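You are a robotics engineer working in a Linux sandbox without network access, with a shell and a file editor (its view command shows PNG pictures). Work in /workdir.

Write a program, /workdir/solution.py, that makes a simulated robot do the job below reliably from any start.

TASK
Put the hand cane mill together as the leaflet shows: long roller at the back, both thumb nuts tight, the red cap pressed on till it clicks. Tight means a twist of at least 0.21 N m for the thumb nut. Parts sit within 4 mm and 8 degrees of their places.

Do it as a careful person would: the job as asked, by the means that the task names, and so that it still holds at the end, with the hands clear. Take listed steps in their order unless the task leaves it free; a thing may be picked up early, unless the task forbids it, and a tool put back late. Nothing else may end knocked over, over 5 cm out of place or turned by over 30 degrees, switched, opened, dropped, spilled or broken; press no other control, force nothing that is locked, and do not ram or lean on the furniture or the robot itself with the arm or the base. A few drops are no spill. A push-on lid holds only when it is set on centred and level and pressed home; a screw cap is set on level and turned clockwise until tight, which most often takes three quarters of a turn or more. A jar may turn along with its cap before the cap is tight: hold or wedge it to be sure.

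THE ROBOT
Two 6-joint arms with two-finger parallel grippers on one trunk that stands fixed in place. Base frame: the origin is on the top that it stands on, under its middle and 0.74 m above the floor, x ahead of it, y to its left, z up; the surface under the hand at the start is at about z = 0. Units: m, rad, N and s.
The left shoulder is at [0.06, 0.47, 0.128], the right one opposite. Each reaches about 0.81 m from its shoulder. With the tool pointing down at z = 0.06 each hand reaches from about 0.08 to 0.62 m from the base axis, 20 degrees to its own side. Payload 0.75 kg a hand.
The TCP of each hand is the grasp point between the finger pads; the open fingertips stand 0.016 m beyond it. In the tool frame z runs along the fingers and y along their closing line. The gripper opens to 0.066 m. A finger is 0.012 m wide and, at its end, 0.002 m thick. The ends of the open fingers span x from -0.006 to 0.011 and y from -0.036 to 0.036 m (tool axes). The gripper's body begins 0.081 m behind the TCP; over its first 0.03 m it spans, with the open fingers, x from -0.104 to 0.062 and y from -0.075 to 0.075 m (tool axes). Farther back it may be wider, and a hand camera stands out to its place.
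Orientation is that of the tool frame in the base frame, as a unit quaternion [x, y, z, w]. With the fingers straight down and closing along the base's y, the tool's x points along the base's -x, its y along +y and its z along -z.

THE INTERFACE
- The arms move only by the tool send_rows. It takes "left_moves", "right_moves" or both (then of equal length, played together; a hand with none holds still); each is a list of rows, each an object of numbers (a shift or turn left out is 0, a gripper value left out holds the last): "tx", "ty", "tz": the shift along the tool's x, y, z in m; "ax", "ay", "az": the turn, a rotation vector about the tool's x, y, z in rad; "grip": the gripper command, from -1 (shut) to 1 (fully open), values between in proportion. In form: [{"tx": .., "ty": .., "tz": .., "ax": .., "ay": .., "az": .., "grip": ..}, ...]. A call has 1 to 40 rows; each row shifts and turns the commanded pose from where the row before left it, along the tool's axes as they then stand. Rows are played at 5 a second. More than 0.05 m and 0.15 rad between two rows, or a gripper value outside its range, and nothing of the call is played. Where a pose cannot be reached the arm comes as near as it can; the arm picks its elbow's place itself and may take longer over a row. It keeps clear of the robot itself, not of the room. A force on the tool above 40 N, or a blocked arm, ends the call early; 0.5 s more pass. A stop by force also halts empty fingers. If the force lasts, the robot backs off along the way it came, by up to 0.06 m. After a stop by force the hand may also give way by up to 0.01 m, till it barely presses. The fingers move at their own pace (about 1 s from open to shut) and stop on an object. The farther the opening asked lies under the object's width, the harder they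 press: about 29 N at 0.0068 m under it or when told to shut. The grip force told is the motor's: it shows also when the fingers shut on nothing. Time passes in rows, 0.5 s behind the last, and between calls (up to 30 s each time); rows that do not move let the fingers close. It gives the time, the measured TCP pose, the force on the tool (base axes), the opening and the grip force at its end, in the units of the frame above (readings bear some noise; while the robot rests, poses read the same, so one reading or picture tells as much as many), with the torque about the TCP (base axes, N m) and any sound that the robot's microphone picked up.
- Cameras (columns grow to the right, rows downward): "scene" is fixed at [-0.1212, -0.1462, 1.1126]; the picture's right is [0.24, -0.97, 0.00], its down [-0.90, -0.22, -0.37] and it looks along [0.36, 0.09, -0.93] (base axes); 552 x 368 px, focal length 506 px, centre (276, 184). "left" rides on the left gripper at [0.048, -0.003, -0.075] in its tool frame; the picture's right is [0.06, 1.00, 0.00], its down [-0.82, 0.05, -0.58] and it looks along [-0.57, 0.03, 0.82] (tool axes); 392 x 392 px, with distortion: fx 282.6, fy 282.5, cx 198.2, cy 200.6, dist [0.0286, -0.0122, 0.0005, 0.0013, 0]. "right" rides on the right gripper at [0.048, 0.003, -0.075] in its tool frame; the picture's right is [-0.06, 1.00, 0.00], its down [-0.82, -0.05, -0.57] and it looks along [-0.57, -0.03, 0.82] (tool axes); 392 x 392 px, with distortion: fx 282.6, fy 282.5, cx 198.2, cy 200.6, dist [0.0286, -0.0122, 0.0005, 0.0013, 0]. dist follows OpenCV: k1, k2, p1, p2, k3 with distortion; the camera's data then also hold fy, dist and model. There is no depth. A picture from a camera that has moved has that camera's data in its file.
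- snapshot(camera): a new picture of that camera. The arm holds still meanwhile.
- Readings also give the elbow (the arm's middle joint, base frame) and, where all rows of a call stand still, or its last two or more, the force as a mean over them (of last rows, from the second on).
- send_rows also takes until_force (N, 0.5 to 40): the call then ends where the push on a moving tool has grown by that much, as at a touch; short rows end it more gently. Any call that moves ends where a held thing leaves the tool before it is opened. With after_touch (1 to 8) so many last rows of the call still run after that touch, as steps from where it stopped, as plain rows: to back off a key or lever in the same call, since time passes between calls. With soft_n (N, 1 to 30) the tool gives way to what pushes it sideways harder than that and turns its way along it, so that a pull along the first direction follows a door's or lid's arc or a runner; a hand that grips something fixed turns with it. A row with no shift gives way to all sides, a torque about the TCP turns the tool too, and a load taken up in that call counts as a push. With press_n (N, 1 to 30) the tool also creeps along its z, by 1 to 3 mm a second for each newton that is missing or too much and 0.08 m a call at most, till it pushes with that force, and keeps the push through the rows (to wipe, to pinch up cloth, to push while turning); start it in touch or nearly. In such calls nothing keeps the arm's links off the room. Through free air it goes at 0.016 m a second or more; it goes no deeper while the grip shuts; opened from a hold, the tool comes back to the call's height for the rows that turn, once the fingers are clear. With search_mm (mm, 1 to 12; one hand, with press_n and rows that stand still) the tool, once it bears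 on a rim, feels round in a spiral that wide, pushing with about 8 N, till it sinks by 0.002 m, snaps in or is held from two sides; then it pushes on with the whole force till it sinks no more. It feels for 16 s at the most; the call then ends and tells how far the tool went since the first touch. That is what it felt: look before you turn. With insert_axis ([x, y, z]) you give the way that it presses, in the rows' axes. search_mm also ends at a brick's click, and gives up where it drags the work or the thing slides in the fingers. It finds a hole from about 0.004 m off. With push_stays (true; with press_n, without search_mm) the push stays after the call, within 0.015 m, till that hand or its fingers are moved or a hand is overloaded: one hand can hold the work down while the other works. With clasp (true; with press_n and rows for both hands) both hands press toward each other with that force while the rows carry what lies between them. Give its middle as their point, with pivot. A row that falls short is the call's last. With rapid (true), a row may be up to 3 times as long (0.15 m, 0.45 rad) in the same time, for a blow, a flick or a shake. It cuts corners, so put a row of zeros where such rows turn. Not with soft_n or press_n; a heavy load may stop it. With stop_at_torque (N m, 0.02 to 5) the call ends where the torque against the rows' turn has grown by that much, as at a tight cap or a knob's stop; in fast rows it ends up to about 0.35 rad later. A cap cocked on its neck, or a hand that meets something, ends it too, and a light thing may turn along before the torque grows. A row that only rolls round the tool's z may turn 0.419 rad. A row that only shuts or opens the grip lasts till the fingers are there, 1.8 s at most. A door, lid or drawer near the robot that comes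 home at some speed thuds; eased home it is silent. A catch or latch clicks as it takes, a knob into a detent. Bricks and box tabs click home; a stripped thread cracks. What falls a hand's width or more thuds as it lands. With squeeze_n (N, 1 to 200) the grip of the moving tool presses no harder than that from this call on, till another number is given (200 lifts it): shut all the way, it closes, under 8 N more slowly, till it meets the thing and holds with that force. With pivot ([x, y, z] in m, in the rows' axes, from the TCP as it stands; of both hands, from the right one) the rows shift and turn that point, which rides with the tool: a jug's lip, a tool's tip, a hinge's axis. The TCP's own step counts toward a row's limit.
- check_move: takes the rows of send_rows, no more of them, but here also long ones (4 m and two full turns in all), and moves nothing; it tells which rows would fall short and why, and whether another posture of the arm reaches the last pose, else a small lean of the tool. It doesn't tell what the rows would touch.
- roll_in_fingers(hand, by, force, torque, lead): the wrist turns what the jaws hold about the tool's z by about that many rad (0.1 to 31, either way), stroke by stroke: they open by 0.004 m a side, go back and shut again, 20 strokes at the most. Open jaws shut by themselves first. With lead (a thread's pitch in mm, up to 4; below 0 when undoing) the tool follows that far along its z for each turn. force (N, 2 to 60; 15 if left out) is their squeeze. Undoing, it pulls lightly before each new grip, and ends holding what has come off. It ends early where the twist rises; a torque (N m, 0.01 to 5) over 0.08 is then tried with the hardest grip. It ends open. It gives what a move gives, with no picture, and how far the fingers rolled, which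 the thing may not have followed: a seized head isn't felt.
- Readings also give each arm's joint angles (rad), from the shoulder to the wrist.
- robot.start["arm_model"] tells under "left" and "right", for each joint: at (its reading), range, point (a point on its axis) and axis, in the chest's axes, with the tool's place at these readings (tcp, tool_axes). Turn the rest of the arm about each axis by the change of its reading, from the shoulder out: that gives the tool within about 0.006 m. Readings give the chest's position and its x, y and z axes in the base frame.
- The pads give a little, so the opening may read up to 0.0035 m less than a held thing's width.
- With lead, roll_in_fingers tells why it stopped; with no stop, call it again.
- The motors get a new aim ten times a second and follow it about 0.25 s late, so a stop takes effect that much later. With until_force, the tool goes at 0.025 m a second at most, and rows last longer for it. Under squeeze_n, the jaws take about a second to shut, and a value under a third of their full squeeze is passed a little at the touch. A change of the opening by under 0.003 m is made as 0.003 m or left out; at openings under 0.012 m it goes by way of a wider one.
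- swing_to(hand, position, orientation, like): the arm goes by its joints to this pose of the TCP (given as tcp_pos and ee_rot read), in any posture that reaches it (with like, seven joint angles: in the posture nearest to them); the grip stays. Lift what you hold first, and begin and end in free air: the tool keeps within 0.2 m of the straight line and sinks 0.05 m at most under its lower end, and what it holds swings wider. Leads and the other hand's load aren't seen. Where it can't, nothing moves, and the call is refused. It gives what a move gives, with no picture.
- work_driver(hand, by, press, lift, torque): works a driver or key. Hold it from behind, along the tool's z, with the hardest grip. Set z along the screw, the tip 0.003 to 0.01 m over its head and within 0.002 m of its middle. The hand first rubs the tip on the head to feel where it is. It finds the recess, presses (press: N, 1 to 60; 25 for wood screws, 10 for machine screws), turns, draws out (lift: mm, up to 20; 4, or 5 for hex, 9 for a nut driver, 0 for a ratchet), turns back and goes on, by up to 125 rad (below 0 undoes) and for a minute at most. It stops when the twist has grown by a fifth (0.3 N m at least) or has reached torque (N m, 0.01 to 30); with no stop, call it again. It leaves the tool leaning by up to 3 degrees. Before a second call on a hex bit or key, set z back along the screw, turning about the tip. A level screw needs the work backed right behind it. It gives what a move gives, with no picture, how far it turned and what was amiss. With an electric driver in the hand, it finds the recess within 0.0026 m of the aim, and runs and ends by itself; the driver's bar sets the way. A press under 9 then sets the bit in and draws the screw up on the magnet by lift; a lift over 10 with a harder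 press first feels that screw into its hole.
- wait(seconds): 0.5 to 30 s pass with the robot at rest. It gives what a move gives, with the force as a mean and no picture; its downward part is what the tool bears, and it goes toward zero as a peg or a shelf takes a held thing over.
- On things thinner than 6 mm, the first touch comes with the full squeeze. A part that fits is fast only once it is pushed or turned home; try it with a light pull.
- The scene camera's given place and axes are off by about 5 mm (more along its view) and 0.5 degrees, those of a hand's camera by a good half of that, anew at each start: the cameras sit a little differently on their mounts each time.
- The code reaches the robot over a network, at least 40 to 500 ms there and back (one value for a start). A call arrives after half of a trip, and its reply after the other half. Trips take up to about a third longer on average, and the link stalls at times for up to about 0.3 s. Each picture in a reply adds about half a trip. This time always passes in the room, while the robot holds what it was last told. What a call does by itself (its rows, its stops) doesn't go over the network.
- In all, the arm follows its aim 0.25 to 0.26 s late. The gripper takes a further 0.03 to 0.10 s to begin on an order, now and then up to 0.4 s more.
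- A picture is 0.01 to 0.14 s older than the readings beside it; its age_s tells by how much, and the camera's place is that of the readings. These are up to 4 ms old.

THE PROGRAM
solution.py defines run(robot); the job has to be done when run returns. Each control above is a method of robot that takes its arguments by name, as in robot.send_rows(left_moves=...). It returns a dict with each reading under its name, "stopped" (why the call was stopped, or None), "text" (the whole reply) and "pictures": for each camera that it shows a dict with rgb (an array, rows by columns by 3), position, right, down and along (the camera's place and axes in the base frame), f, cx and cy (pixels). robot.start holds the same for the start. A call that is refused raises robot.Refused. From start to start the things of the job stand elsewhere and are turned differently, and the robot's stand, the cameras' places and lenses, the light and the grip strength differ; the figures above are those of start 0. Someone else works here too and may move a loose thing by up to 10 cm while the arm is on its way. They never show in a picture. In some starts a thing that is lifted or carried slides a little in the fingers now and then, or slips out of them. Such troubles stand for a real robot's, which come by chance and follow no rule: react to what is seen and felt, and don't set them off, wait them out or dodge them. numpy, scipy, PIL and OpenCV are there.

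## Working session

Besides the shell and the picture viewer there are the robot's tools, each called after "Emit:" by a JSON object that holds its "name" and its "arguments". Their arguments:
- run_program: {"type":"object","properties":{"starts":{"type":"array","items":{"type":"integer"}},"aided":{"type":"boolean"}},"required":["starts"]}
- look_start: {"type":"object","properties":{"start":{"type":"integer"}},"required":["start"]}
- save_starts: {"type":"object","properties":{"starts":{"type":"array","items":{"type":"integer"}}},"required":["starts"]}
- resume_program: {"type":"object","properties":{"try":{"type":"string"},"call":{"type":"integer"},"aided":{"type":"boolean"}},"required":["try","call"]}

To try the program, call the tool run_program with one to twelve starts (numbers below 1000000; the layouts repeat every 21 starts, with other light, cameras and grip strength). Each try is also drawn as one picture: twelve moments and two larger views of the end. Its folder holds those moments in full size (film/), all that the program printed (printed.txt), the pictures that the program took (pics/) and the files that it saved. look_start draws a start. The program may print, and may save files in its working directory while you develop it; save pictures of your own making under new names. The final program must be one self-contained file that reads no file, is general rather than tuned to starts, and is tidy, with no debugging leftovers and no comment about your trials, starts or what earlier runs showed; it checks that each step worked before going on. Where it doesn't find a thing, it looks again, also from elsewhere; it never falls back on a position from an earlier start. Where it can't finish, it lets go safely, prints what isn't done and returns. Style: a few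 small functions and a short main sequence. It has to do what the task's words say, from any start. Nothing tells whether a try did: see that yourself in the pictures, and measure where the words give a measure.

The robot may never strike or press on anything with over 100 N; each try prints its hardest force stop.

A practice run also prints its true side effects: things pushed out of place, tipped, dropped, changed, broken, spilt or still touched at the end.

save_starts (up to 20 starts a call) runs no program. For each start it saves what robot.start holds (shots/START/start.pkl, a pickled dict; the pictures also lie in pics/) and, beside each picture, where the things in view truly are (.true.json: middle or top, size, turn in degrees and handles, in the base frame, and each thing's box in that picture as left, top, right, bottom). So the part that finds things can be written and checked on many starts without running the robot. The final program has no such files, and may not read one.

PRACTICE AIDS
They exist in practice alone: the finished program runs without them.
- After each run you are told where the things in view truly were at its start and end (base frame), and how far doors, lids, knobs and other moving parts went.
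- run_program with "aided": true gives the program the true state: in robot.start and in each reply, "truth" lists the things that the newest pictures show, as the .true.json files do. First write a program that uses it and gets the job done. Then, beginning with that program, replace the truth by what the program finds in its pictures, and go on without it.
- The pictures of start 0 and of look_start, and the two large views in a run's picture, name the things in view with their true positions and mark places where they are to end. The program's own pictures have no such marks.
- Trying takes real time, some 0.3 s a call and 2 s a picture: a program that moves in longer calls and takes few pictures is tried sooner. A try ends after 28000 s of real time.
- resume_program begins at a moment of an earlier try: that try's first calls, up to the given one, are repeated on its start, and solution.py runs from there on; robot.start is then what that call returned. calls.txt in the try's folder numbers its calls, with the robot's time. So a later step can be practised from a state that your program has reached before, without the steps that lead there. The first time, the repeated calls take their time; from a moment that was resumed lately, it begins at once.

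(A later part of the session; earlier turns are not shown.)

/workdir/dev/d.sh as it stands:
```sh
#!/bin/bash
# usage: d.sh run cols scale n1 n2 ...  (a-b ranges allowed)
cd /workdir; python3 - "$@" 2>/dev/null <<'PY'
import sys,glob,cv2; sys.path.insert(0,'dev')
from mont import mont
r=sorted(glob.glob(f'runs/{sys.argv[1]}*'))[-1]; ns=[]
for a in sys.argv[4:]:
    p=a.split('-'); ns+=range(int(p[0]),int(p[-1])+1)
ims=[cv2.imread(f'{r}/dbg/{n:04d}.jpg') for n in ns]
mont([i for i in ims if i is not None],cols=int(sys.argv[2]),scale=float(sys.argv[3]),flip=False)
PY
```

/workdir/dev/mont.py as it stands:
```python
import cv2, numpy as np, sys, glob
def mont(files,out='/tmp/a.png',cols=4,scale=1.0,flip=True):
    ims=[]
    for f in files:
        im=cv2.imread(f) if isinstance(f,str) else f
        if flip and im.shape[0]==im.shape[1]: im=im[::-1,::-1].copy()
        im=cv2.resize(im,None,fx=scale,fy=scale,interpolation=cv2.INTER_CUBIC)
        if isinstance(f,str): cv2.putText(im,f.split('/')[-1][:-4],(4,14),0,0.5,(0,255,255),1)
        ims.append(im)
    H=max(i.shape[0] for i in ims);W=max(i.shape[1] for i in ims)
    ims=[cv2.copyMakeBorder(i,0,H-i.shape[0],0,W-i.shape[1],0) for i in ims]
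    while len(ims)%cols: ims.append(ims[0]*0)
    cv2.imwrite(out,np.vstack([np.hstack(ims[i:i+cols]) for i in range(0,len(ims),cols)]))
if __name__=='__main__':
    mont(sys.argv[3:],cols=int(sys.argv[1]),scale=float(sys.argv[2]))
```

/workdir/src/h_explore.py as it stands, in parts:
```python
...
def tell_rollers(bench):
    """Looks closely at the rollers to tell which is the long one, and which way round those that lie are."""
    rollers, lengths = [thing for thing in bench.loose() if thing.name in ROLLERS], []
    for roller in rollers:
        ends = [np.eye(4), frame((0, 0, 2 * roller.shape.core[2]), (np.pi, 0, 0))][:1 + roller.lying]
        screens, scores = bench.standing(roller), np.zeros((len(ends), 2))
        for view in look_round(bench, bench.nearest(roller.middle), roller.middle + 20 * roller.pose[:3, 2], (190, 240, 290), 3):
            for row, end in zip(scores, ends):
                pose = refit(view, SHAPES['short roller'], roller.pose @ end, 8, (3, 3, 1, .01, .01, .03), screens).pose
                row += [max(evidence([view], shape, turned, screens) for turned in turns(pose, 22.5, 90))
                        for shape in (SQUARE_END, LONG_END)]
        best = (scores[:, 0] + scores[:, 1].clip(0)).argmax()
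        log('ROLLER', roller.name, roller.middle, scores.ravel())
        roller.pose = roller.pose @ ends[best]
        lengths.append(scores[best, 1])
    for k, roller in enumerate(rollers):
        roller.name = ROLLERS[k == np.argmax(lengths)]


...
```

```bash
cd /workdir; grep -n 'ROLLERS\[' src/h_explore.py; sed -i 's/roller.name = ROLLERS\[k == np.argmax(lengths)\]/roller.name = ROLLERS[int(k == np.argmax(lengths))]/' src/h_explore.py; grep -n 'ROLLERS\[' src/h_explore.py; for r in runs/029*; do echo $r; grep 'ROLLER\|END\|ROBOT' $r/log.txt | tr -s ' ' | cut -c1-160; grep FOUND $r/log.txt | tail -1 | cut -c1-300; done
```

```text
68:        roller.name = ROLLERS[k == np.argmax(lengths)]
68:        roller.name = ROLLERS[int(k == np.argmax(lengths))]
runs/029_start0
c86 #0 ROLLER long roller [317.64 217.55 45.7 ] [1.97 4.98]
c92 #0 ROLLER short roller [403.52 338.44 45.7 ] [1.49 0.36]
c100 #0 ROLLER short roller [430.86 -44.54 22. ] [ 1.86 1.4 -0.87 -0.7 ]
 roller.name = ROLLERS[k == np.argmax(lengths)]
c100 #0 END 287.9 188.011672934
c79 #0 FOUND ('nut', 9.8) ('nut', 8.9) ('gear', 5.4) ('gear', 3.9) ('cup', 6.5) ('spacer', 10.4) ('spacer', 4.8) ('long roller', 7.0) ('short roller', 6.1) ('short roller', 4.7)
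runs/029_start2
c86 #0 ROLLER long roller [466.59 343.01 45.7 ] [2.78 4.62]
c93 #0 ROLLER short roller [214.84 250.84 45.7 ] [1.9 0.39]
c100 #0 ROLLER short roller [550.91 372.07 45.7 ] [ 1.56 -0.48]
 roller.name = ROLLERS[k == np.argmax(lengths)]
c100 #0 END 299.6 102.187003023
c79 #0 FOUND ('nut', 9.4) ('nut', 8.0) ('gear', 6.6) ('gear', 3.4) ('cup', 6.8) ('spacer', 10.5) ('spacer', 9.2) ('long roller', 7.0) ('short roller', 10.6) ('short roller', 6.1)
runs/029_start3
c85 #0 ROLLER long roller [363.49 216.15 52.7 ] [1.23 4.65]
c91 #0 ROLLER short roller [419.85 25.74 45.7 ] [1.31 0.29]
c98 #0 ROLLER short roller [456. 328.73 22. ] [ 1.26 0.06 0.38 -0.81]
 roller.name = ROLLERS[k == np.argmax(lengths)]
c98 #0 END 315.8 179.52581267
c78 #0 FOUND ('nut', 9.7) ('nut', 8.4) ('gear', 3.0) ('gear', 5.1) ('cup', 6.4) ('spacer', 5.9) ('spacer', 8.3) ('long roller', 7.9) ('short roller', 7.5) ('short roller', 4.4)
runs/029_start7
c86 #0 ROLLER long roller [539.74 370.97 45.7 ] [2.53 4.87]
c92 #0 ROLLER short roller [445.69 148.89 45.7 ] [1.84 1.52]
c98 #0 ROLLER short roller [502.54 459.84 22. ] [ 1.28 -0.33 0.91 -0.55]
 roller.name = ROLLERS[k == np.argmax(lengths)]
c98 #0 END 286.9 197.35710817
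c79 #0 FOUND ('nut', 7.7) ('nut', 9.3) ('gear', 5.5) ('gear', 4.5) ('cup', 6.8) ('spacer', 4.8) ('spacer', 6.9) ('long roller', 7.4) ('short roller', 6.3) ('short roller', 6.1)
```

Emit:
{"name": "run_program", "arguments": {"starts": [0,2,3,7], "aided": true}}

```text
start 0: the program ran to its end; ended at 843 s after 341 calls; force stops 0; side effects: sh bush2 is still touched; picture: runs/030_start0/film.png
truly, at the start (base frame, m): mill foot middle [0.211, -0.147, 0.061], turned -79.0 degrees; bush middle [0.204, 0.373, 0.011], turned -154.0 degrees; long roller middle [0.32, 0.213, 0.07], turned -108.0 degrees; bush middle [0.341, 0.033, 0.011], turned -166.0 degrees; short roller middle [0.407, 0.332, 0.052], turned -135.0 degrees; gear middle [0.41, -0.113, 0.008], turned -144.0 degrees; bush middle [0.213, 0.056, 0.011], turned -115.0 degrees; short roller middle [0.428, -0.056, 0.022], turned 0.0 degrees; gear middle [0.274, -0.5, 0.008], turned 49.0 degrees; spacer middle [0.191, 0.113, 0.034], turned 53.0 degrees; spacer middle [0.495, -0.164, 0.034], turned -107.0 degrees; strainer cup middle [0.305, 0.145, 0.015], turned 32.0 degrees; bearing plate middle [0.383, -0.403, 0.018], turned -81.0 degrees; crank middle [0.478, -0.345, 0.032], turned 88.0 degrees; thumb nut middle [0.166, -0.34, 0.008], turned 121.0 degrees; thumb nut middle [0.194, -0.453, 0.008], turned 106.0 degrees
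truly, at the end (base frame, m): mill foot middle [0.211, -0.147, 0.061], turned -79.0 degrees; bush middle [0.204, 0.373, 0.011], turned -154.0 degrees; long roller middle [0.32, 0.213, 0.07], turned -108.0 degrees; drive gear middle [0.188, -0.615, 0.012], turned 131.0 degrees; bush middle [0.226, -0.184, 0.028], turned -166.0 degrees; short roller middle [0.407, 0.332, 0.052], turned -135.0 degrees; gear middle [0.41, -0.113, 0.008], turned -144.0 degrees; bush middle [0.277, 0.534, 0.289], turned 80.0 degrees; short roller middle [0.428, -0.056, 0.022], turned 0.0 degrees; gear middle [0.274, -0.5, 0.008], turned 49.0 degrees; spacer middle [0.191, 0.113, 0.034], turned 53.0 degrees; spacer middle [0.495, -0.164, 0.034], turned -107.0 degrees; strainer cup middle [0.187, -0.15, 0.031], turned 2.0 degrees; bearing plate middle [0.383, -0.403, 0.018], turned -81.0 degrees; crank middle [0.478, -0.345, 0.032], turned 88.0 degrees; thumb nut middle [0.166, -0.34, 0.008], turned 121.0 degrees
Trouble with the bush: the right arm stopped short.
Trouble with the bush: the bush left the fingers.
Trouble with the bush: the bush is not where it should be.
Trouble with the bush: the bush left the fingers.
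Trouble with the bush: the bush left the fingers.
Trouble with the bush: the bush left the fingers.
Trouble with the bush: the bush left the fingers.
Stopped: the bush is not in its place. Not done: bush, short roller, long roller, spacer, plate, nut, drive gear, gear, crank, cap.

start 2: the program crashed; ended at 648 s after 267 calls; force stops 0; side effects: none; picture: runs/030_start2/film.png
truly, at the start (base frame, m): mill foot middle [0.266, 0.056, 0.061], turned -94.0 degrees; bush middle [0.398, -0.049, 0.011], turned -22.0 degrees; long roller middle [0.47, 0.342, 0.07], turned 164.0 degrees; drive gear middle [0.277, -0.279, 0.012], turned 80.0 degrees; bush middle [0.287, 0.333, 0.011], turned -63.0 degrees; short roller middle [0.554, 0.37, 0.052], turned 95.0 degrees; gear middle [0.033, -0.114, 0.008], turned 13.0 degrees; bush middle [0.173, 0.396, 0.011], turned -124.0 degrees; short roller middle [0.219, 0.252, 0.052], turned -6.0 degrees; gear middle [0.257, -0.467, 0.008], turned -113.0 degrees; spacer middle [0.139, 0.164, 0.034], turned 12.0 degrees; spacer middle [0.236, 0.304, 0.034], turned 5.0 degrees; strainer cup middle [0.427, 0.075, 0.015], turned 86.0 degrees; bearing plate middle [0.391, -0.329, 0.018], turned -94.0 degrees; crank middle [0.249, -0.343, 0.032], turned 176.0 degrees; thumb nut middle [0.349, -0.157, 0.008], turned -8.0 degrees
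truly, at the end (base frame, m): mill foot middle [0.266, 0.056, 0.061], turned -94.0 degrees; bush middle [0.398, -0.049, 0.011], turned -22.0 degrees; long roller middle [0.47, 0.342, 0.07], turned 164.0 degrees; drive gear middle [0.277, -0.279, 0.012], turned 80.0 degrees; bush middle [0.287, 0.333, 0.011], turned -63.0 degrees; short roller middle [0.554, 0.37, 0.052], turned 95.0 degrees; gear middle [0.033, -0.114, 0.008], turned 13.0 degrees; bush middle [0.173, 0.396, 0.011], turned -124.0 degrees; short roller middle [0.219, 0.252, 0.052], turned -6.0 degrees; gear middle [0.257, -0.467, 0.008], turned -113.0 degrees; spacer middle [0.139, 0.164, 0.034], turned 12.0 degrees; spacer middle [0.236, 0.304, 0.034], turned 5.0 degrees; strainer cup middle [0.241, 0.058, 0.037], turned 145.0 degrees; bearing plate middle [0.391, -0.329, 0.018], turned -94.0 degrees; crank middle [0.249, -0.343, 0.032], turned 176.0 degrees; thumb nut middle [0.349, -0.157, 0.008], turned -8.0 degrees
Trouble with the cup: the left arm stopped short.
Traceback (most recent call last):
  File "/workdir/dev/lib.py", line 132, in run
    try: _run(Spy(robot))
         ~~~~^^^^^^^^^^^^
  File "/workdir/src/k_job.py", line 186, in run
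    carry_out(bench, steps[0])
    ~~~~~~~~~^^^^^^^^^^^^^^^^^
  File "/workdir/src/k_job.py", line 162, in carry_out
    fit_part(bench, step)
    ~~~~~~~~^^^^^^^^^^^^^
  File "/workdir/src/k_job.py", line 131, in fit_part
    complete(bench, [], [step.name], OFFSETS)
    ~~~~~~~~^^^^^^^^^^^^^^^^^^^^^^^^^^^^^^^^^
  File "/workdir/src/h_explore.py", line 49, in complete
    locate(bench, views, names)
    ~~~~~~^^^^^^^^^^^^^^^^^^^^^
  File "/workdir/src/g_finding.py", line 120, in locate
    found = [candidate for name in set(wanted) for candidate in candidates(views, name, False, screens, area)]
                                                                ~~~~~~~~~~^^^^^^^^^^^^^^^^^^^^^^^^^^^^^^^^^^^
  File "/workdir/src/g_finding.py", line 96, in candidates
    pose = fit(near, shape, rest, (2 * spacing, 2 * spacing, spacing / 3, .008, .008, .15), frame(apply(rest, shape.core)),
           ~~~^^^^^^^^^^^^^^^^^^^^^^^^^^^^^^^^^^^^^^^^^^^^^^^^^^^^^^^^^^^^^^^^^^^^^^^^^^^^^^^^^^^^^^^^^^^^^^^^^^^^^^^^^^^^^
  File "/workdir/dev/lib.py", line 50, in fit
    dbg(views[-1],[(shape,r.pose)],f'{name_of(shape)} q{r.quality:.2f} n{r.count}',k.get('screens',()))
        ~~~~~^^^^
IndexError: list index out of range

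start 3: the program ran to its end; ended at 1253 s after 484 calls; force stops 0; side effects: none; picture: runs/030_start3/film.png
truly, at the start (base frame, m): mill foot middle [0.136, -0.05, 0.061], turned -91.0 degrees; bush middle [0.275, 0.146, 0.011], turned -86.0 degrees; long roller middle [0.363, 0.216, 0.077], turned -82.0 degrees; drive gear middle [0.326, -0.15, 0.012], turned 90.0 degrees; bush middle [0.127, 0.25, 0.011], turned 102.0 degrees; short roller middle [0.462, 0.328, 0.022], turned 94.0 degrees; gear middle [0.502, -0.273, 0.008], turned -62.0 degrees; bush middle [0.181, 0.189, 0.011], turned 89.0 degrees; short roller middle [0.419, 0.026, 0.052], turned 21.0 degrees; gear middle [0.206, -0.394, 0.008], turned 73.0 degrees; spacer middle [0.498, 0.313, 0.034], turned -21.0 degrees; spacer middle [0.43, 0.448, 0.034], turned 89.0 degrees; strainer cup middle [0.206, 0.361, 0.015], turned 77.0 degrees; bearing plate middle [0.405, -0.325, 0.018], turned -90.0 degrees; crank middle [0.278, -0.26, 0.032], turned -111.0 degrees; thumb nut middle [0.251, -0.146, 0.008], turned -76.0 degrees
truly, at the end (base frame, m): mill foot middle [0.136, -0.05, 0.061], turned -91.0 degrees; bush middle [0.143, -0.01, 0.028], turned -103.0 degrees; long roller middle [0.363, 0.216, 0.077], turned -82.0 degrees; drive gear middle [0.332, -0.156, 0.012], turned 78.0 degrees; bush middle [0.167, -0.051, 0.028], turned 101.0 degrees; short roller middle [0.326, -0.097, 0.022], turned -26.0 degrees; gear middle [0.502, -0.273, 0.008], turned -62.0 degrees; bush middle [0.142, -0.09, 0.028], turned 98.0 degrees; short roller middle [0.143, -0.01, 0.073], turned 18.0 degrees; gear middle [0.206, -0.394, 0.008], turned 73.0 degrees; spacer middle [0.28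, 0.061, 0.034], turned -51.0 degrees; spacer middle [0.43, 0.448, 0.034], turned 89.0 degrees; strainer cup middle [0.111, -0.051, 0.031], turned 76.0 degrees; bearing plate middle [0.405, -0.325, 0.018], turned -90.0 degrees; crank middle [0.278, -0.26, 0.032], turned -111.0 degrees; thumb nut middle [0.251, -0.146, 0.008], turned -76.0 degrees
Trouble with the short roller: the short roller does not sit in its place.
Trouble with the short roller: the short roller is not where it should be.
Trouble with the short roller: the short roller left the fingers.
Trouble with the short roller: the short roller is not where it should be.
Trouble with the short roller: the short roller is not where it should be.
Trouble with the short roller: the short roller left the fingers.
Stopped: the short roller is not in its place. Not done: short roller, long roller, spacer, plate, nut, drive gear, gear, crank, cap.

start 7: the program ran to its end; ended at 2084 s after 735 calls; force stops 2, the hardest at 44 N; side effects: none; picture: runs/030_start7/film.png
truly, at the start (base frame, m): mill foot middle [0.195, 0.151, 0.061], turned -77.0 degrees; bush middle [0.616, 0.307, 0.011], turned 84.0 degrees; long roller middle [0.537, 0.369, 0.07], turned 99.0 degrees; drive gear middle [0.394, -0.093, 0.012], turned -85.0 degrees; bush middle [0.3, 0.524, 0.011], turned -110.0 degrees; short roller middle [0.507, 0.459, 0.022], turned 91.0 degrees; gear middle [0.401, 0.007, 0.008], turned 172.0 degrees; bush middle [0.192, 0.373, 0.011], turned -9.0 degrees; short roller middle [0.443, 0.148, 0.052], turned 178.0 degrees; gear middle [0.097, -0.315, 0.008], turned 149.0 degrees; spacer middle [0.544, 0.414, 0.01], turned 92.0 degrees; spacer middle [0.394, 0.582, 0.034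], turned -125.0 degrees; strainer cup middle [0.379, 0.127, 0.015], turned 30.0 degrees; bearing plate middle [0.433, -0.26, 0.018], turned -91.0 degrees; crank middle [0.301, -0.282, 0.032], turned 38.0 degrees; thumb nut middle [0.116, -0.108, 0.008], turned 118.0 degrees
truly, at the end (base frame, m): mill foot middle [0.182, 0.177, 0.061], turned -71.0 degrees; long roller middle [0.209, 0.186, 0.091], turned 19.0 degrees; drive gear middle [0.394, -0.093, 0.012], turned -85.0 degrees; short roller middle [0.201, 0.142, 0.073], turned -54.0 degrees; gear middle [0.401, 0.007, 0.008], turned 172.0 degrees; bush middle [0.201, 0.142, 0.028], turned -58.0 degrees; short roller middle [0.175, 0.217, 0.073], turned 122.0 degrees; gear middle [0.097, -0.315, 0.008], turned 149.0 degrees; spacer middle [0.234, 0.083, 0.064], turned 54.0 degrees; spacer middle [0.165, 0.282, 0.064], turned 158.0 degrees; strainer cup middle [0.158, 0.168, 0.031], turned 4.0 degrees; bearing plate middle [0.462, -0.398, 0.004], turned 61.0 degrees; crank middle [0.301, -0.282, 0.032], turned 38.0 degrees; thumb nut middle [0.116, -0.108, 0.008], turned 118.0 degrees; thumb nut middle [0.318, -0.11, 0.008], turned 24.0 degrees; crank cap middle [0.259, 0.416, 0.009], turned -45.0 degrees
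Trouble with the bush: the bush does not go in.
Trouble with the plate: the foot is not where it should be.
Trouble with the plate: the foot is not where it should be.
Trouble with the plate: the foot is not where it should be.
Trouble with the plate: no way to take the plate to its place.
Trouble with the plate: no way to take the plate to its place.
Trouble with the plate: no way to take the plate to its place.
Stopped: the plate is not in its place. Not done: plate, nut, drive gear, gear, crank, cap.
```

```bash
cd /workdir; cat > dev/s.sh <<'EOF'
#!/bin/bash
# s.sh RUNDIR-prefix [from] [to] [exclude]   full log between calls
cd /workdir; r=$(ls -d runs/$1 | tail -1); grep -v "${4:-zzzz}" $r/log.txt | awk -v a=${2:-0} -v b=${3:-99999} '{c=substr($1,2)+0} c>=a && c<=b' | tr -s ' ' | sed 's/\[ /[/g; s/\(\.[0-9]\)[0-9]\( \|\]\)/\1\2/g; s/np.float64//g' | cut -c1-${W:-150}
EOF
chmod +x dev/s.sh; dev/s.sh 030_start0 100 400 'down\|over\|alt' | head -90
```

```text
c100 #0 ROLLER short roller [430.6 -44.9 22. ] [-0.8 -0.4 1.6 1.1]
c100 #0 AUDIT 21 
c100 #0 ===== cup t286 cpu192
c100 #0 PLAN cup right 14.2 lean 36 [303.1 150.0 15. ]
c103 #0 SIGHT cup 0.8 124 [-0.0 0.6 0.1]
c106 #1 SIGHT cup 0.8 211 [-0.0 -1.0 0.8]
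c108 #2 SIGHT cup 0.8 234 [-0.2 0.1 -0.0]
c109 #3 miss [0.5 -0.2 -0.3 -0.0 0.0 0.2]
c112 #3 LOAD cup 0.9 [0.4 0.0 0.3 -0. -0.2 -0.0] 30.6
c115 #5 MILL 0.9 241 [-0.5 0.8 0.6 -0.3 0.1 -0.1]
c115 #5 LOAD cup 0.9 [-0.0 -0.0 0.1 0.0 0.0 -0.0] 30.6
c115 #6 SEEN [-1.4 -1.0 25.7 -0.0 -0.3 -0.0]
c125 #7 MILL 0.9 267 [-0.2 0.0 0.2 -0.0 -0.0 0.0]
c125 #7 LOAD cup 0.9 [-0.1 0.0 0.0 -0.0 0.5 0.4] 30.6
c125 #8 SEEN [-0.1 1.3 0.3 0.1 0.1 0.5]
c125 #8 IN cup pecks 1
c128 #9 MILL 1.0 359 [0.3 -0.4 -0.6 -0.0 -0.0 -0.1]
c128 #10 RESULT cup 0.9 [0.0 0.9 0.7 0.0 -0.3 -0.2] [([-1.6, -32.1, 31.0], 81, 0)]
c128 #10 ===== bush t359 cpu193
c128 #10 PLAN bush right 10.9 lean 0 [212.5 59.3 18. ]
c132 #10 SIGHT bush 0.6 108 [-0.2 0.2 -0.5]
c135 #11 SIGHT bush 0.6 144 [0.2 0.2 0.5]
c137 #12 SIGHT bush 0.6 161 [-0.2 0.1 0.1]
c139 #13 miss [-0.8 -0.1 -0.7 0.1 -0.1 -0.2 ]
c142 #13 LOAD bush 0.6 [0.0 0.0 -0.0 0.0 0.1 0.1] 30.7
c143 #14 ROBOT send_rows heard: thud / stopped in row 20 (right hand): the held thing left the tool; the commanded pose is now the measured one
c144 #14 TROUBLE the right arm stopped short
c157 #14 FOUND ('bush', 5.4)
c157 #14 FOUND ('bush', 5.4)
c157 #14 ===== bush t420 cpu199
c157 #14 PLAN bush right 10.6 lean 0 [230.8 50.5 18. ]
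c160 #14 SIGHT bush 0.3 109 [1.6 2.8 0.1]
c163 #15 SIGHT bush 0.3 145 [0.2 0.2 0.3 ]
c165 #16 SIGHT bush 0.2 163 [-0.0 -0.2 0.2]
c167 #17 miss [0.8 1.1 1.0 0.0 0.1 -0.0]
c170 #18 TROUBLE the bush left the fingers
c186 #18 FOUND ('bush', 5.3)
c186 #18 FOUND ('bush', 5.3)
c186 #18 ===== bush t497 cpu205
c186 #18 PLAN bush right 11.6 lean 12 [240.6 67.5 18. ]
c192 #18 SIGHT bush 0.0 114 [-1.7 0.7 0.0]
c192 #19 TROUBLE the bush is not where it should be
c205 #19 FOUND ('bush', 5.1)
c205 #19 FOUND ('bush', 5.1)
c205 #19 ===== bush t571 cpu210
c205 #19 PLAN bush right 11.7 lean 12 [341.4 37.9 18. ]
c210 #19 SIGHT bush 0.7 111 [-0.1 1.0 -0.7]
c213 #20 SIGHT bush 0.7 161 [0.4 -0.1 0.4]
c215 #21 SIGHT bush 0.7 184 [-0.1 0.4 0.0]
c215 #22 miss [-0.4 0.9 -0.3 0.0 0.2 0.3 ]
c218 #22 LOAD bush 0.7 [-0.0 -0.0 -0.4 0. 0.3 -0.1] 30.2
c221 #24 MILL 0.7 316 [-0.1 -0.2 -0.0 -0.1 -0.0 0.2]
c221 #24 LOAD bush 0.7 [0.0 0.0 -0.2 -0.1 -0.1 0.3] 30.2
c221 #25 SEEN [-1.1 -0.4 23.6 0.1 0.2 -0.5 ]
c227 #26 MILL 0.8 287 [0.1 0.0 0.5 -0.0 0.1 0.2 ]
c227 #26 LOAD bush 0.7 [0.1 -0.0 -0.2 0. 0.2 -0.0] 30.2
c227 #27 SEEN [1.2 2.1 13.9 0.1 -0.2 -0.1]
c234 #28 MILL 0.8 280 [-0.0 -0.1 -0.1 -0.0 -0.0 -0.0]
c234 #28 LOAD bush 0.7 [-0.0 0.0 0.0 0.1 -0.3 -0.2] 30.2
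c234 #29 SEEN [1.5 1.3 13.6 0.7 -0.6 0.2]
c244 #30 MILL 0.9 222 [0.0 0.0 -0.0 -0.1 0.0 0.0]
c244 #30 LOAD bush 0.6 [-0.1 -0.1 0.5 -0. -1.3 0.0] 30.2
c244 #31 SEEN [0.7 1.3 -0.5 1.6 -1.0 0.1]
c244 #31 IN bush pecks 3
c247 #32 MILL 0.8 345 [-0.2 0. -0.3 -0.0 0.0 0.0]
c247 #33 RESULT bush 0.6 [0.2 0.5 -0.1 0.0 -0.3 0.3] [([39.2, -0.3, 28.0], 273, 0)]
c247 #33 ===== bush t654 cpu215
c247 #33 PLAN bush left 14.3 lean 12 [244.4 162.8 18. ]
c251 #33 SIGHT bush 0.3 113 [0.0 0.1 -0.2]
c254 #34 SIGHT bush 0.3 159 [0.2 0.6 -0.5 ]
c256 #35 SIGHT bush 0.2 180 [-0.0 -0.1 0.4]
c256 #36 miss [-0.4 0.6 -0.3 -0.2 0.1 0.0]
c259 #37 TROUBLE the bush left the fingers
c273 #37 FOUND ('bush', 5.8)
c273 #37 FOUND ('bush', 5.8)
c273 #37 ===== bush t709 cpu218
c273 #37 PLAN bush left 14.5 lean 12 [241.6 165.1 18. ]
c276 #37 SIGHT bush 0.3 111 [2.4 -1.1 -0.5]
c279 #38 SIGHT bush 0.4 157 [0.1 0.1 -0.4]
c281 #39 SIGHT bush 0.3 181 [-0.1 0.2 -0.0]
c281 #40 miss [0.2 -0.1 -0.2 -0.0 0.1 0.1]
c284 #41 TROUBLE the bush left the fingers
c298 #41 FOUND ('bush', 5.9)
c298 #41 FOUND ('bush', 5.9)
c298 #41 ===== bush t756 cpu220
c298 #41 PLAN bush left 14.1 lean 12 [248.1 161.2 18. ]
c301 #41 SIGHT bush 0.4 112 [1.1 -1.3 -0.0]
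c304 #42 SIGHT bush 0.3 161 [-0.3 0.0 0.1]
c306 #43 SIGHT bush 0.3 185 [0.2 -0.1 0.5]
c308 #44 miss [0.4 2.5 1.0 -0.5 0.2 -0.0]
```

```bash
cd /workdir; dev/s.sh 030_start2 100 400 'down\|over\|alt\|SIGHT' | head -30; echo; dev/s.sh 030_start3 98 500 'down\|over\|alt\|MILL\|LOAD\|SEEN\|miss\|FOUND' | grep -v 'SIGHT [a-z ]* \(0.[6-9]\|1.0\)'
```

```text
c100 #0 ROLLER short roller [550.6 371.7 45.7 ] [1.8 -0.8]
c100 #0 AUDIT 21 
c100 #0 ===== cup t298 cpu97
c100 #0 PLAN cup left 7.5 lean 0 [424.5 75.2 15. ]
c111 #3 miss [-1.1 -0.9 -2.3 -0.0 -0.1 0.2]
c114 #3 LOAD cup 0.8 [0.5 0.0 0.0 -0.0 0.0 0.2] 30.7
c115 #4 ROBOT send_rows heard: thud / stopped in row 40 (left hand): the held thing left the tool; the commanded pose is now the measured one
c116 #4 TROUBLE the left arm stopped short
c130 #4 FOUND ('cup', 1.5)
c130 #4 FOUND ('cup', 1.5)
c175 #4 FOUND ('cup', 1.7)
c175 #4 FOUND ('cup', 1.7)
c221 #4 FOUND ('cup', 1.8)
c221 #4 FOUND ('cup', 1.8)
c221 #4 ===== cup t547 cpu115
c267 #8 CRASH Traceback (most recent call last):
c267 #8 END 647.5 119.621033647

c122 #8 IN cup pecks 1
c125 #10 RESULT cup 0.9 [-0.1 -1.0 1. 0.0 -0.3 0.1] [([1.4, -33.0, 31.0], 167, 0)]
c125 #10 ===== bush t374 cpu177
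c125 #10 PLAN bush left 9.4 lean 0 [127.4 249.0 18. ]
c129 #10 SIGHT bush 0.5 100 [0.4 -0.7 -1.0]
c151 #18 IN bush pecks 1
c154 #20 RESULT bush 0.6 [1.0 0.3 0.3 -0.6 0.1 0.3] [([1.5, 23.0, 28.0], 193, 0)]
c154 #20 ===== bush t448 cpu185
c154 #20 PLAN bush left 9.4 lean 0 [275.7 146.5 18. ]
c179 #28 IN bush pecks 1
c182 #30 RESULT bush 0.6 [1.0 -0.2 0.0 -0.2 0.1 -0.2 ] [([-39.2, 0.3, 28.0], 348, 0), ([1.5, 23.0, 28.0], 193, 0)]
c182 #30 ===== bush t506 cpu190
c182 #30 PLAN bush left 11.5 lean 12 [180.8 189.4 18. ]
c203 #38 IN bush pecks 1
c206 #40 RESULT bush 0.6 [-0.1 -0.0 -0.1 -0.3 -0.0 -0.0] [([-39.2, 0.3, 28.0], 348, 0), ([1.5, 23.0, 28.0], 193, 0), ([40.9, -1.3, 28.0], 180, 0)]
c206 #40 ===== short roller t561 cpu192
c206 #40 PLAN short roller left 6.7 lean 24 [420.1 25.8 45.7 ]
c209 #41 PLAN short roller left 6.3 lean 12 [419.9 25.0 44.7]
c238 #49 IN short roller pecks 1
c241 #51 RESULT short roller 0.7 [0.1 0.5 1.1 -0.7 0.0 0.4 ] [([-39.1, -0.7, 73.0], 105, 0)]
c241 #51 ===== short roller t633 cpu194
c241 #51 SHIFT spacer [496.0 314.4 34.5 ] [array([280., 0.]), array([340., 0.]), array([280., 60.]), array([400., 0.]), array([280., -60.]), array([46
c241 #51 PLAN spacer left 3.5 lean 0 [496.0 314.4 34.5 ]
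c263 #57 PLAN short roller left 7.1 lean 24 [455.7 329.1 22. ]
c266 #57 SIGHT short roller 0.5 138 [-0.1 1.1 -0.0]
c269 #58 SIGHT short roller 0.5 160 [0.5 0.1 -0.8]
c293 #65 IN short roller pecks 1
c296 #67 RESULT short roller 0.0 [0.0 0.0 0.5 0.2 0.0 -0.2] [([-40.1, -1.7, 73.0], 109, 0)]
c296 #67 TROUBLE the short roller does not sit in its place
c296 #67 ===== short roller t774 cpu198
c296 #67 PLAN short roller right 2.4 lean 0 [144.3 -91.5 67.9]
c300 #67 SIGHT short roller 0.2 263 [3.7 9.8 0.0]
c300 #68 TROUBLE the short roller is not where it should be
c311 #68 ===== short roller t808 cpu206
c311 #68 PLAN short roller right 3.0 lean 0 [108.8 -78.3 45.7 ]
c314 #68 SIGHT short roller 0.3 230 [0.6 4.0 -0.0]
c317 #69 SIGHT short roller 0.3 256 [0.3 -0.6 0.2]
c319 #70 SIGHT short roller 0.4 235 [-0.9 -0.6 -0.4]
c324 #72 TROUBLE the short roller left the fingers
c383 #72 ===== short roller t966 cpu250
c383 #72 PLAN short roller right 2.8 lean 0 [105.9 -84.4 45.7 ]
c386 #72 SIGHT short roller 0.3 233 [4.3 -2.6 0.2]
c386 #73 PLAN short roller right 2.5 lean 0 [110.3 -87.0 45.9]
c389 #73 SIGHT short roller 0.3 223 [-0.4 9.6 0.6]
c392 #74 SIGHT short roller 0.2 253 [-3.1 1.5 0.3]
c392 #75 TROUBLE the short roller is not where it should be
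c449 #75 ===== short roller t1137 cpu296
c449 #75 PLAN short roller right 2.8 lean 0 [105.8 -84.1 45.7 ]
c452 #75 SIGHT short roller 0.3 220 [2.6 7.3 -0.0]
c452 #76 PLAN short roller right 2.8 lean 0 [108.5 -76.6 45.6]
c455 #76 SIGHT short roller 0.2 222 [-1.7 3.7 0.0]
c455 #77 TROUBLE the short roller is not where it should be
c466 #77 ===== short roller t1200 cpu306
c466 #77 PLAN short roller right 2.9 lean 0 [108.5 -79.3 45.7 ]
c469 #77 SIGHT short roller 0.4 222 [1.2 5.1 0.1]
c469 #78 PLAN short roller right 3.0 lean 0 [109.6 -74.2 45.8]
c472 #78 SIGHT short roller 0.3 244 [-5.6 1.6 0.3 ]
c475 #79 SIGHT short roller 0.4 269 [-1.0 0.3 -0.1]
c477 #80 SIGHT short roller 0.3 265 [-1.6 0.9 0.1]
c480 #82 TROUBLE the short roller left the fingers
c484 #83 END 1252.5 307.637409696
```

```bash
cd /workdir; dev/s.sh 030_start7 98 900 'down\|over\|alt\|MILL\|LOAD\|SEEN\|miss\|FOUND' | grep -v 'SIGHT [a-z ]* \(0.[6-9]\|1.0\)'; dev/d.sh 030_start0 4 0.4 13-20 34-37
```

```text
c99 #0 ROLLER short roller [446.1 148.6 45.7 ] [1.8 1.3]
c99 #0 AUDIT 21 
c99 #0 ===== cup t290 cpu191
c99 #0 PLAN cup left 7.9 lean 0 [380.8 127.7 15. ]
c103 #0 SIGHT cup 0.5 142 [-0.1 -0.2 0.2]
c121 #8 IN cup pecks 1
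c124 #10 RESULT cup 0.8 [0.6 -1. 0.6 0.1 -0.4 0.1] [([1.2, -33.9, 31.0], 76, 0)]
c124 #10 ===== bush t341 cpu192
c124 #10 PLAN bush left 9.4 lean 0 [302.0 526.1 18. ]
c149 #18 IN bush pecks 1
c152 #20 RESULT bush 0.5 [-0.8 0.9 -0.5 -0.1 -0.2 0.1] [([-0.1, 22.8, 28.0], 250, 0)]
c152 #20 ===== bush t401 cpu196
c152 #20 PLAN bush left 9.4 lean 0 [194.9 374.5 18. ]
c194 #30 ROBOT send_rows stopped in row 11 (left hand): the force on the tool passed its limit at 44 N (the readings are from after the stop); the com
c342 #74 ROBOT send_rows stopped in row 2 (left hand): the force on the tool passed its limit at 41 N (the readings are from after the stop); the comm
c343 #74 TROUBLE the bush does not go in
c359 #77 ===== bush t1093 cpu205
c359 #77 PLAN bush left 13.2 lean 12 [616.9 307.2 18. ]
c363 #77 SIGHT bush 0.5 103 [0.3 0.3 -1.4 ]
c391 #87 IN bush pecks 2
c394 #89 RESULT bush 0.6 [0.8 0.1 0.0 -0.0 -0.1 -0.0] [([-38.8, -1.0, 28.0], 89, 0), ([-0.0, 22.7, 28.0], 249, 0)]
c394 #89 ===== bush t1177 cpu209
c394 #89 PLAN bush left 15.1 lean 24 [460.1 -37.3 16.8]
c417 #97 IN bush pecks 1
c420 #99 RESULT bush 0.7 [1.3 0.3 0.0 -0.2 -0.2 0.0] [([-38.8, -1.0, 28.0], 89, 0), ([-0.0, 22.7, 28.0], 249, 0), ([40.9, 0.1, 28.0], 12, 0)]
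c420 #99 ===== short roller t1235 cpu210
c420 #99 PLAN short roller left 2.6 lean 0 [446.1 148.6 45.7 ]
c423 #99 SIGHT short roller 0.4 250 [0.2 1.0 -0.8]
c426 #100 SIGHT short roller 0.5 290 [-0.3 -0.6 -0.4]
c428 #101 SIGHT short roller 0.5 280 [0.6 0.0 0.5]
c449 #107 IN short roller pecks 1
c452 #109 RESULT short roller 0.7 [-0.7 1.0 0.7 -0.2 0.2 0.3 ] [([-40.7, -0.3, 73.0], 195, 0)]
c452 #109 ===== short roller t1305 cpu212
c452 #109 PLAN short roller left 3.9 lean 0 [503.0 459.8 22. ]
c458 #110 SIGHT short roller 0.5 186 [0.3 0.2 -0.2 ]
c460 #111 SIGHT short roller 0.5 242 [0.1 0.3 -0.5]
c493 #119 IN short roller pecks 2
c496 #121 RESULT short roller 0.8 [-0.2 -0.0 0.6 0.0 -0.0 -0.4] [([39.3, -1.4, 73.0], 16, 0), ([-40.7, -0.3, 73.0], 195, 0)]
c496 #121 ===== long roller t1442 cpu214
c496 #121 PLAN long roller left 2.8 lean 0 [540.5 370.9 45.7 ]
c500 #122 PLAN long roller left 2.8 lean 0 [540.8 370.7 44.8]
c531 #130 IN long roller pecks 1
c534 #132 RESULT long roller 0.7 [0.8 -0.0 0.2 -0.0 0.1 0.2] [([-0.0, 22.7, 91.0], 90, 0)]
c534 #132 ===== spacer t1518 cpu215
c534 #132 PLAN spacer left 4.4 lean 0 [397.0 584.0 34.5 ]
c560 #140 IN spacer pecks 1
c563 #142 RESULT spacer 0.9 [-1.6 -0.1 0.9 0.2 -0.2 0.3] [([-104.8, 10.1, 64.0], 229, 0)]
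c563 #142 ===== spacer t1588 cpu218
c563 #142 PLAN spacer left 14.2 lean 70 [547.4 415.8 11. ]
c598 #152 IN spacer pecks 2
c601 #154 RESULT spacer 0.7 [0.5 0.1 0.2 -0.0 0.1 -0.1] [([105.8, 10.6, 64.0], 125, 180), ([-104.8, 10.1, 64.0], 229, 0)]
c601 #154 ===== plate t1671 cpu219
c601 #154 PLAN plate right 20.4 lean 45 [435. -259.6 18. ]
c617 #159 TROUBLE the foot is not where it should be
c644 #162 ===== plate t1795 cpu224
c644 #162 PLAN plate right 21.2 lean 45 [460.3 -400.6 5.5]
c659 #167 TROUBLE the foot is not where it should be
c685 #169 SIGHT plate 0.5 442 [-1.0 1.7 -1.2]
c685 #170 ===== plate t1917 cpu230
c685 #170 PLAN plate right 20.8 lean 45 [468.1 -397.4 12.6]
c691 #170 SIGHT plate 0.5 344 [1.7 -0.1 1.7 ]
c694 #171 SIGHT plate 0.4 481 [0.1 0.3 0.3]
c696 #172 SIGHT plate 0.4 540 [-0.1 0.2 -0.0]
c705 #175 TROUBLE the foot is not where it should be
c732 #178 ===== plate t2064 cpu236
c732 #178 TROUBLE no way to take the plate to its place
c732 #178 ===== plate t2064 cpu236
c732 #178 TROUBLE no way to take the plate to its place
c732 #178 ===== plate t2064 cpu236
c732 #178 TROUBLE no way to take the plate to its place
c735 #178 END 2084.0 236.770921407
```

View /tmp/a.png

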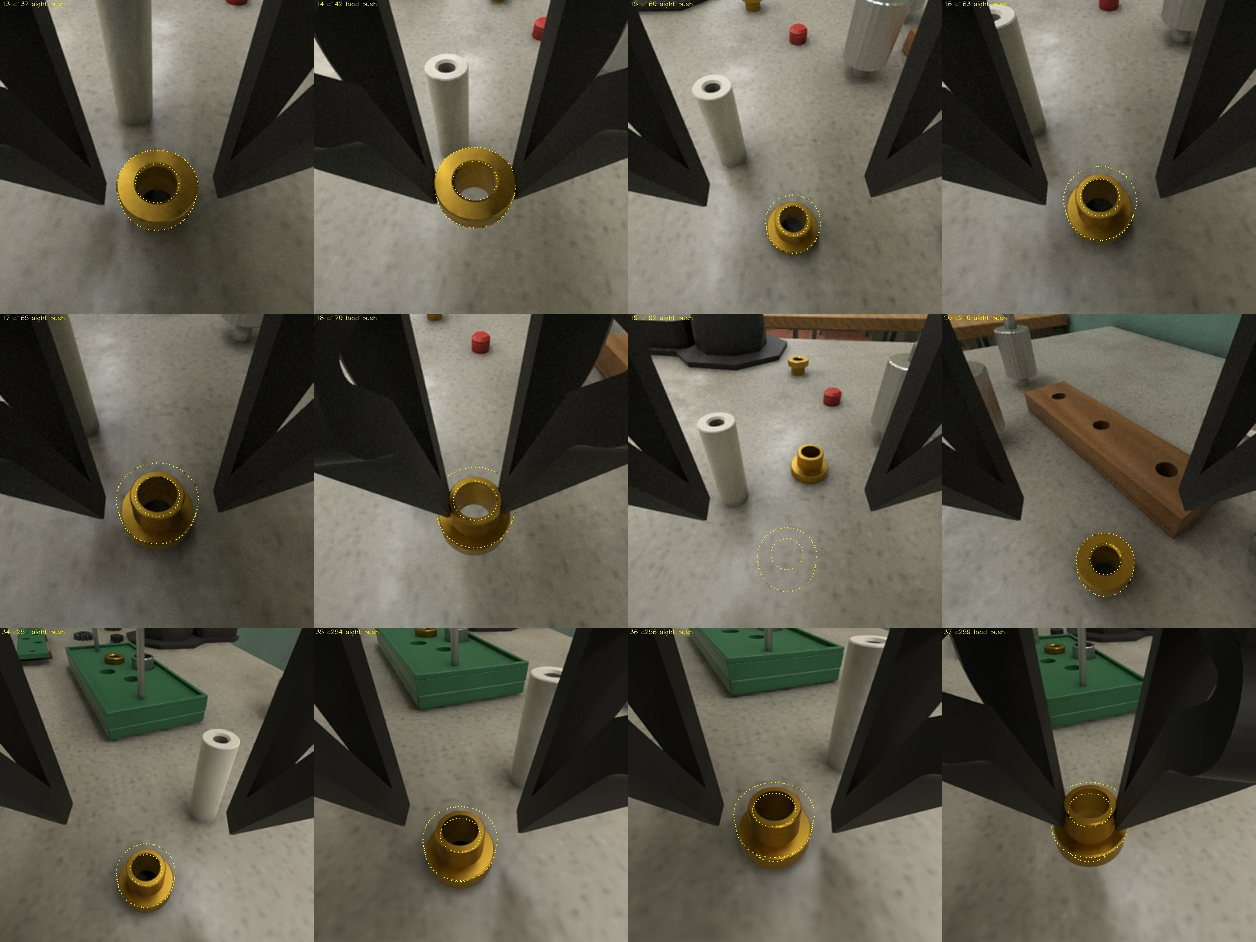

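```bash
cd /workdir; dev/s.sh 030_start3 270 300 ; dev/d.sh 030_start3 4 0.4 57-68
```

```text
c271 #59 SIGHT short roller 0.6 176 [-0.0 -0.1 -0.0]
c271 #60 miss [-0.0 -0.1 0.7 -0.0 0.0 -0.1]
c276 #60 alt 0.2 0.2 [0.6 0.0 3.0 0.2 -4.2 -0.7]
c276 #60 LOAD short roller 0.2 [0.3 0.0 0.2 -0.1 -0.2 0.7] 9.5
c279 #62 MILL 0.3 95 [-0.2 0.6 0.1 0.1 -0.0 0.0]
c279 #62 alt 0.3 0.3 [1.6 0.1 1.5 -0.2 -4.9 0.3]
c279 #62 LOAD short roller 0.3 [-0.2 -0.0 -0.1 0.1 0.3 -0.4 ] 9.5
c279 #63 SEEN [-0.8 -5.0 60.4 -0.9 1.2 -0.2]
c280 #63 over [0. 0. 60.4] [0.3 -0.5 54.0 -0.2 0.4 -0.0]
c281 #63 down 51.1 [0.6 0.3 48.1 -0.2 0.3 0.0] [2.3 -10.8 -2.1]
c282 #63 down 27.1 [1.5 1.3 27.3 0.1 -0.1 0.3] [2.8 -10.6 -1.5]
c283 #63 down 20 [1.0 1.0 21.9 0.1 -0.1 0.2] [1.8 -9.9 -2.5]
c284 #63 down 17 [0.0 0.2 16.4 0.1 -0.0 0.1] [0.6 -10.7 -1.9]
c285 #63 down 14 [2.4 2.7 14.1 0.5 -0.6 0.4 ] [2.2 -5.3 4.3]
c286 #63 down 11 [-0.2 1.5 13.9 0.2 -0.1 -0.0] [-0.8 5.5 -1.6]
c287 #63 down 8 [3.8 2.1 12.1 0.6 -0.9 -0.1] [1.9 -5. 4.3]
c288 #63 down 5 [2.1 1.7 9.6 0.5 -0.5 -0.2] [0.9 -0.2 3.1]
c289 #63 down 2 [5.1 3.1 8.1 0.8 -1.1 0.1] [1.6 -3.3 4.1]
c290 #63 down -1 [4.0 2.9 5.0 0.8 -0.9 -0.1] [2.2 -3.6 3.9]
c291 #63 down -4 [3.9 2.4 2.9 0.7 -0.9 -0.2] [1. -4.5 4.9]
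c292 #63 down -7 [1.0 1.2 -1.7 0.4 -0.2 -0.3] [0.9 -0.7 3.2]
c293 #64 MILL 0.7 201 [0.5 -0.3 0.5 -0.1 -0.0 -0.1]
c293 #64 alt 0.2 0.2 [-4.8 0.0 0.1 0.0 -4.2 -0.0]
c293 #64 LOAD short roller 0.2 [-0.4 -0.1 -0.3 0.0 -0.3 -0.4] 9.5
c293 #65 SEEN [1.3 1.0 -1.7 0.3 -0.5 0.1]
c293 #65 IN short roller pecks 1
c296 #66 MILL 0.9 238 [-1.1 0.0 -0.2 0.2 0.0 0.1 ]
c296 #67 RESULT short roller 0.0 [0.0 0.0 0.5 0.2 0.0 -0.2] [([-40.1, -1.7, 73.0], 109, 0)]
c296 #67 TROUBLE the short roller does not sit in its place
c296 #67 ===== short roller t774 cpu198
c296 #67 PLAN short roller right 2.4 lean 0 [144.3 -91.5 67.9]
c300 #67 SIGHT short roller 0.2 263 [3.7 9.8 0.0]
c300 #68 TROUBLE the short roller is not where it should be
```

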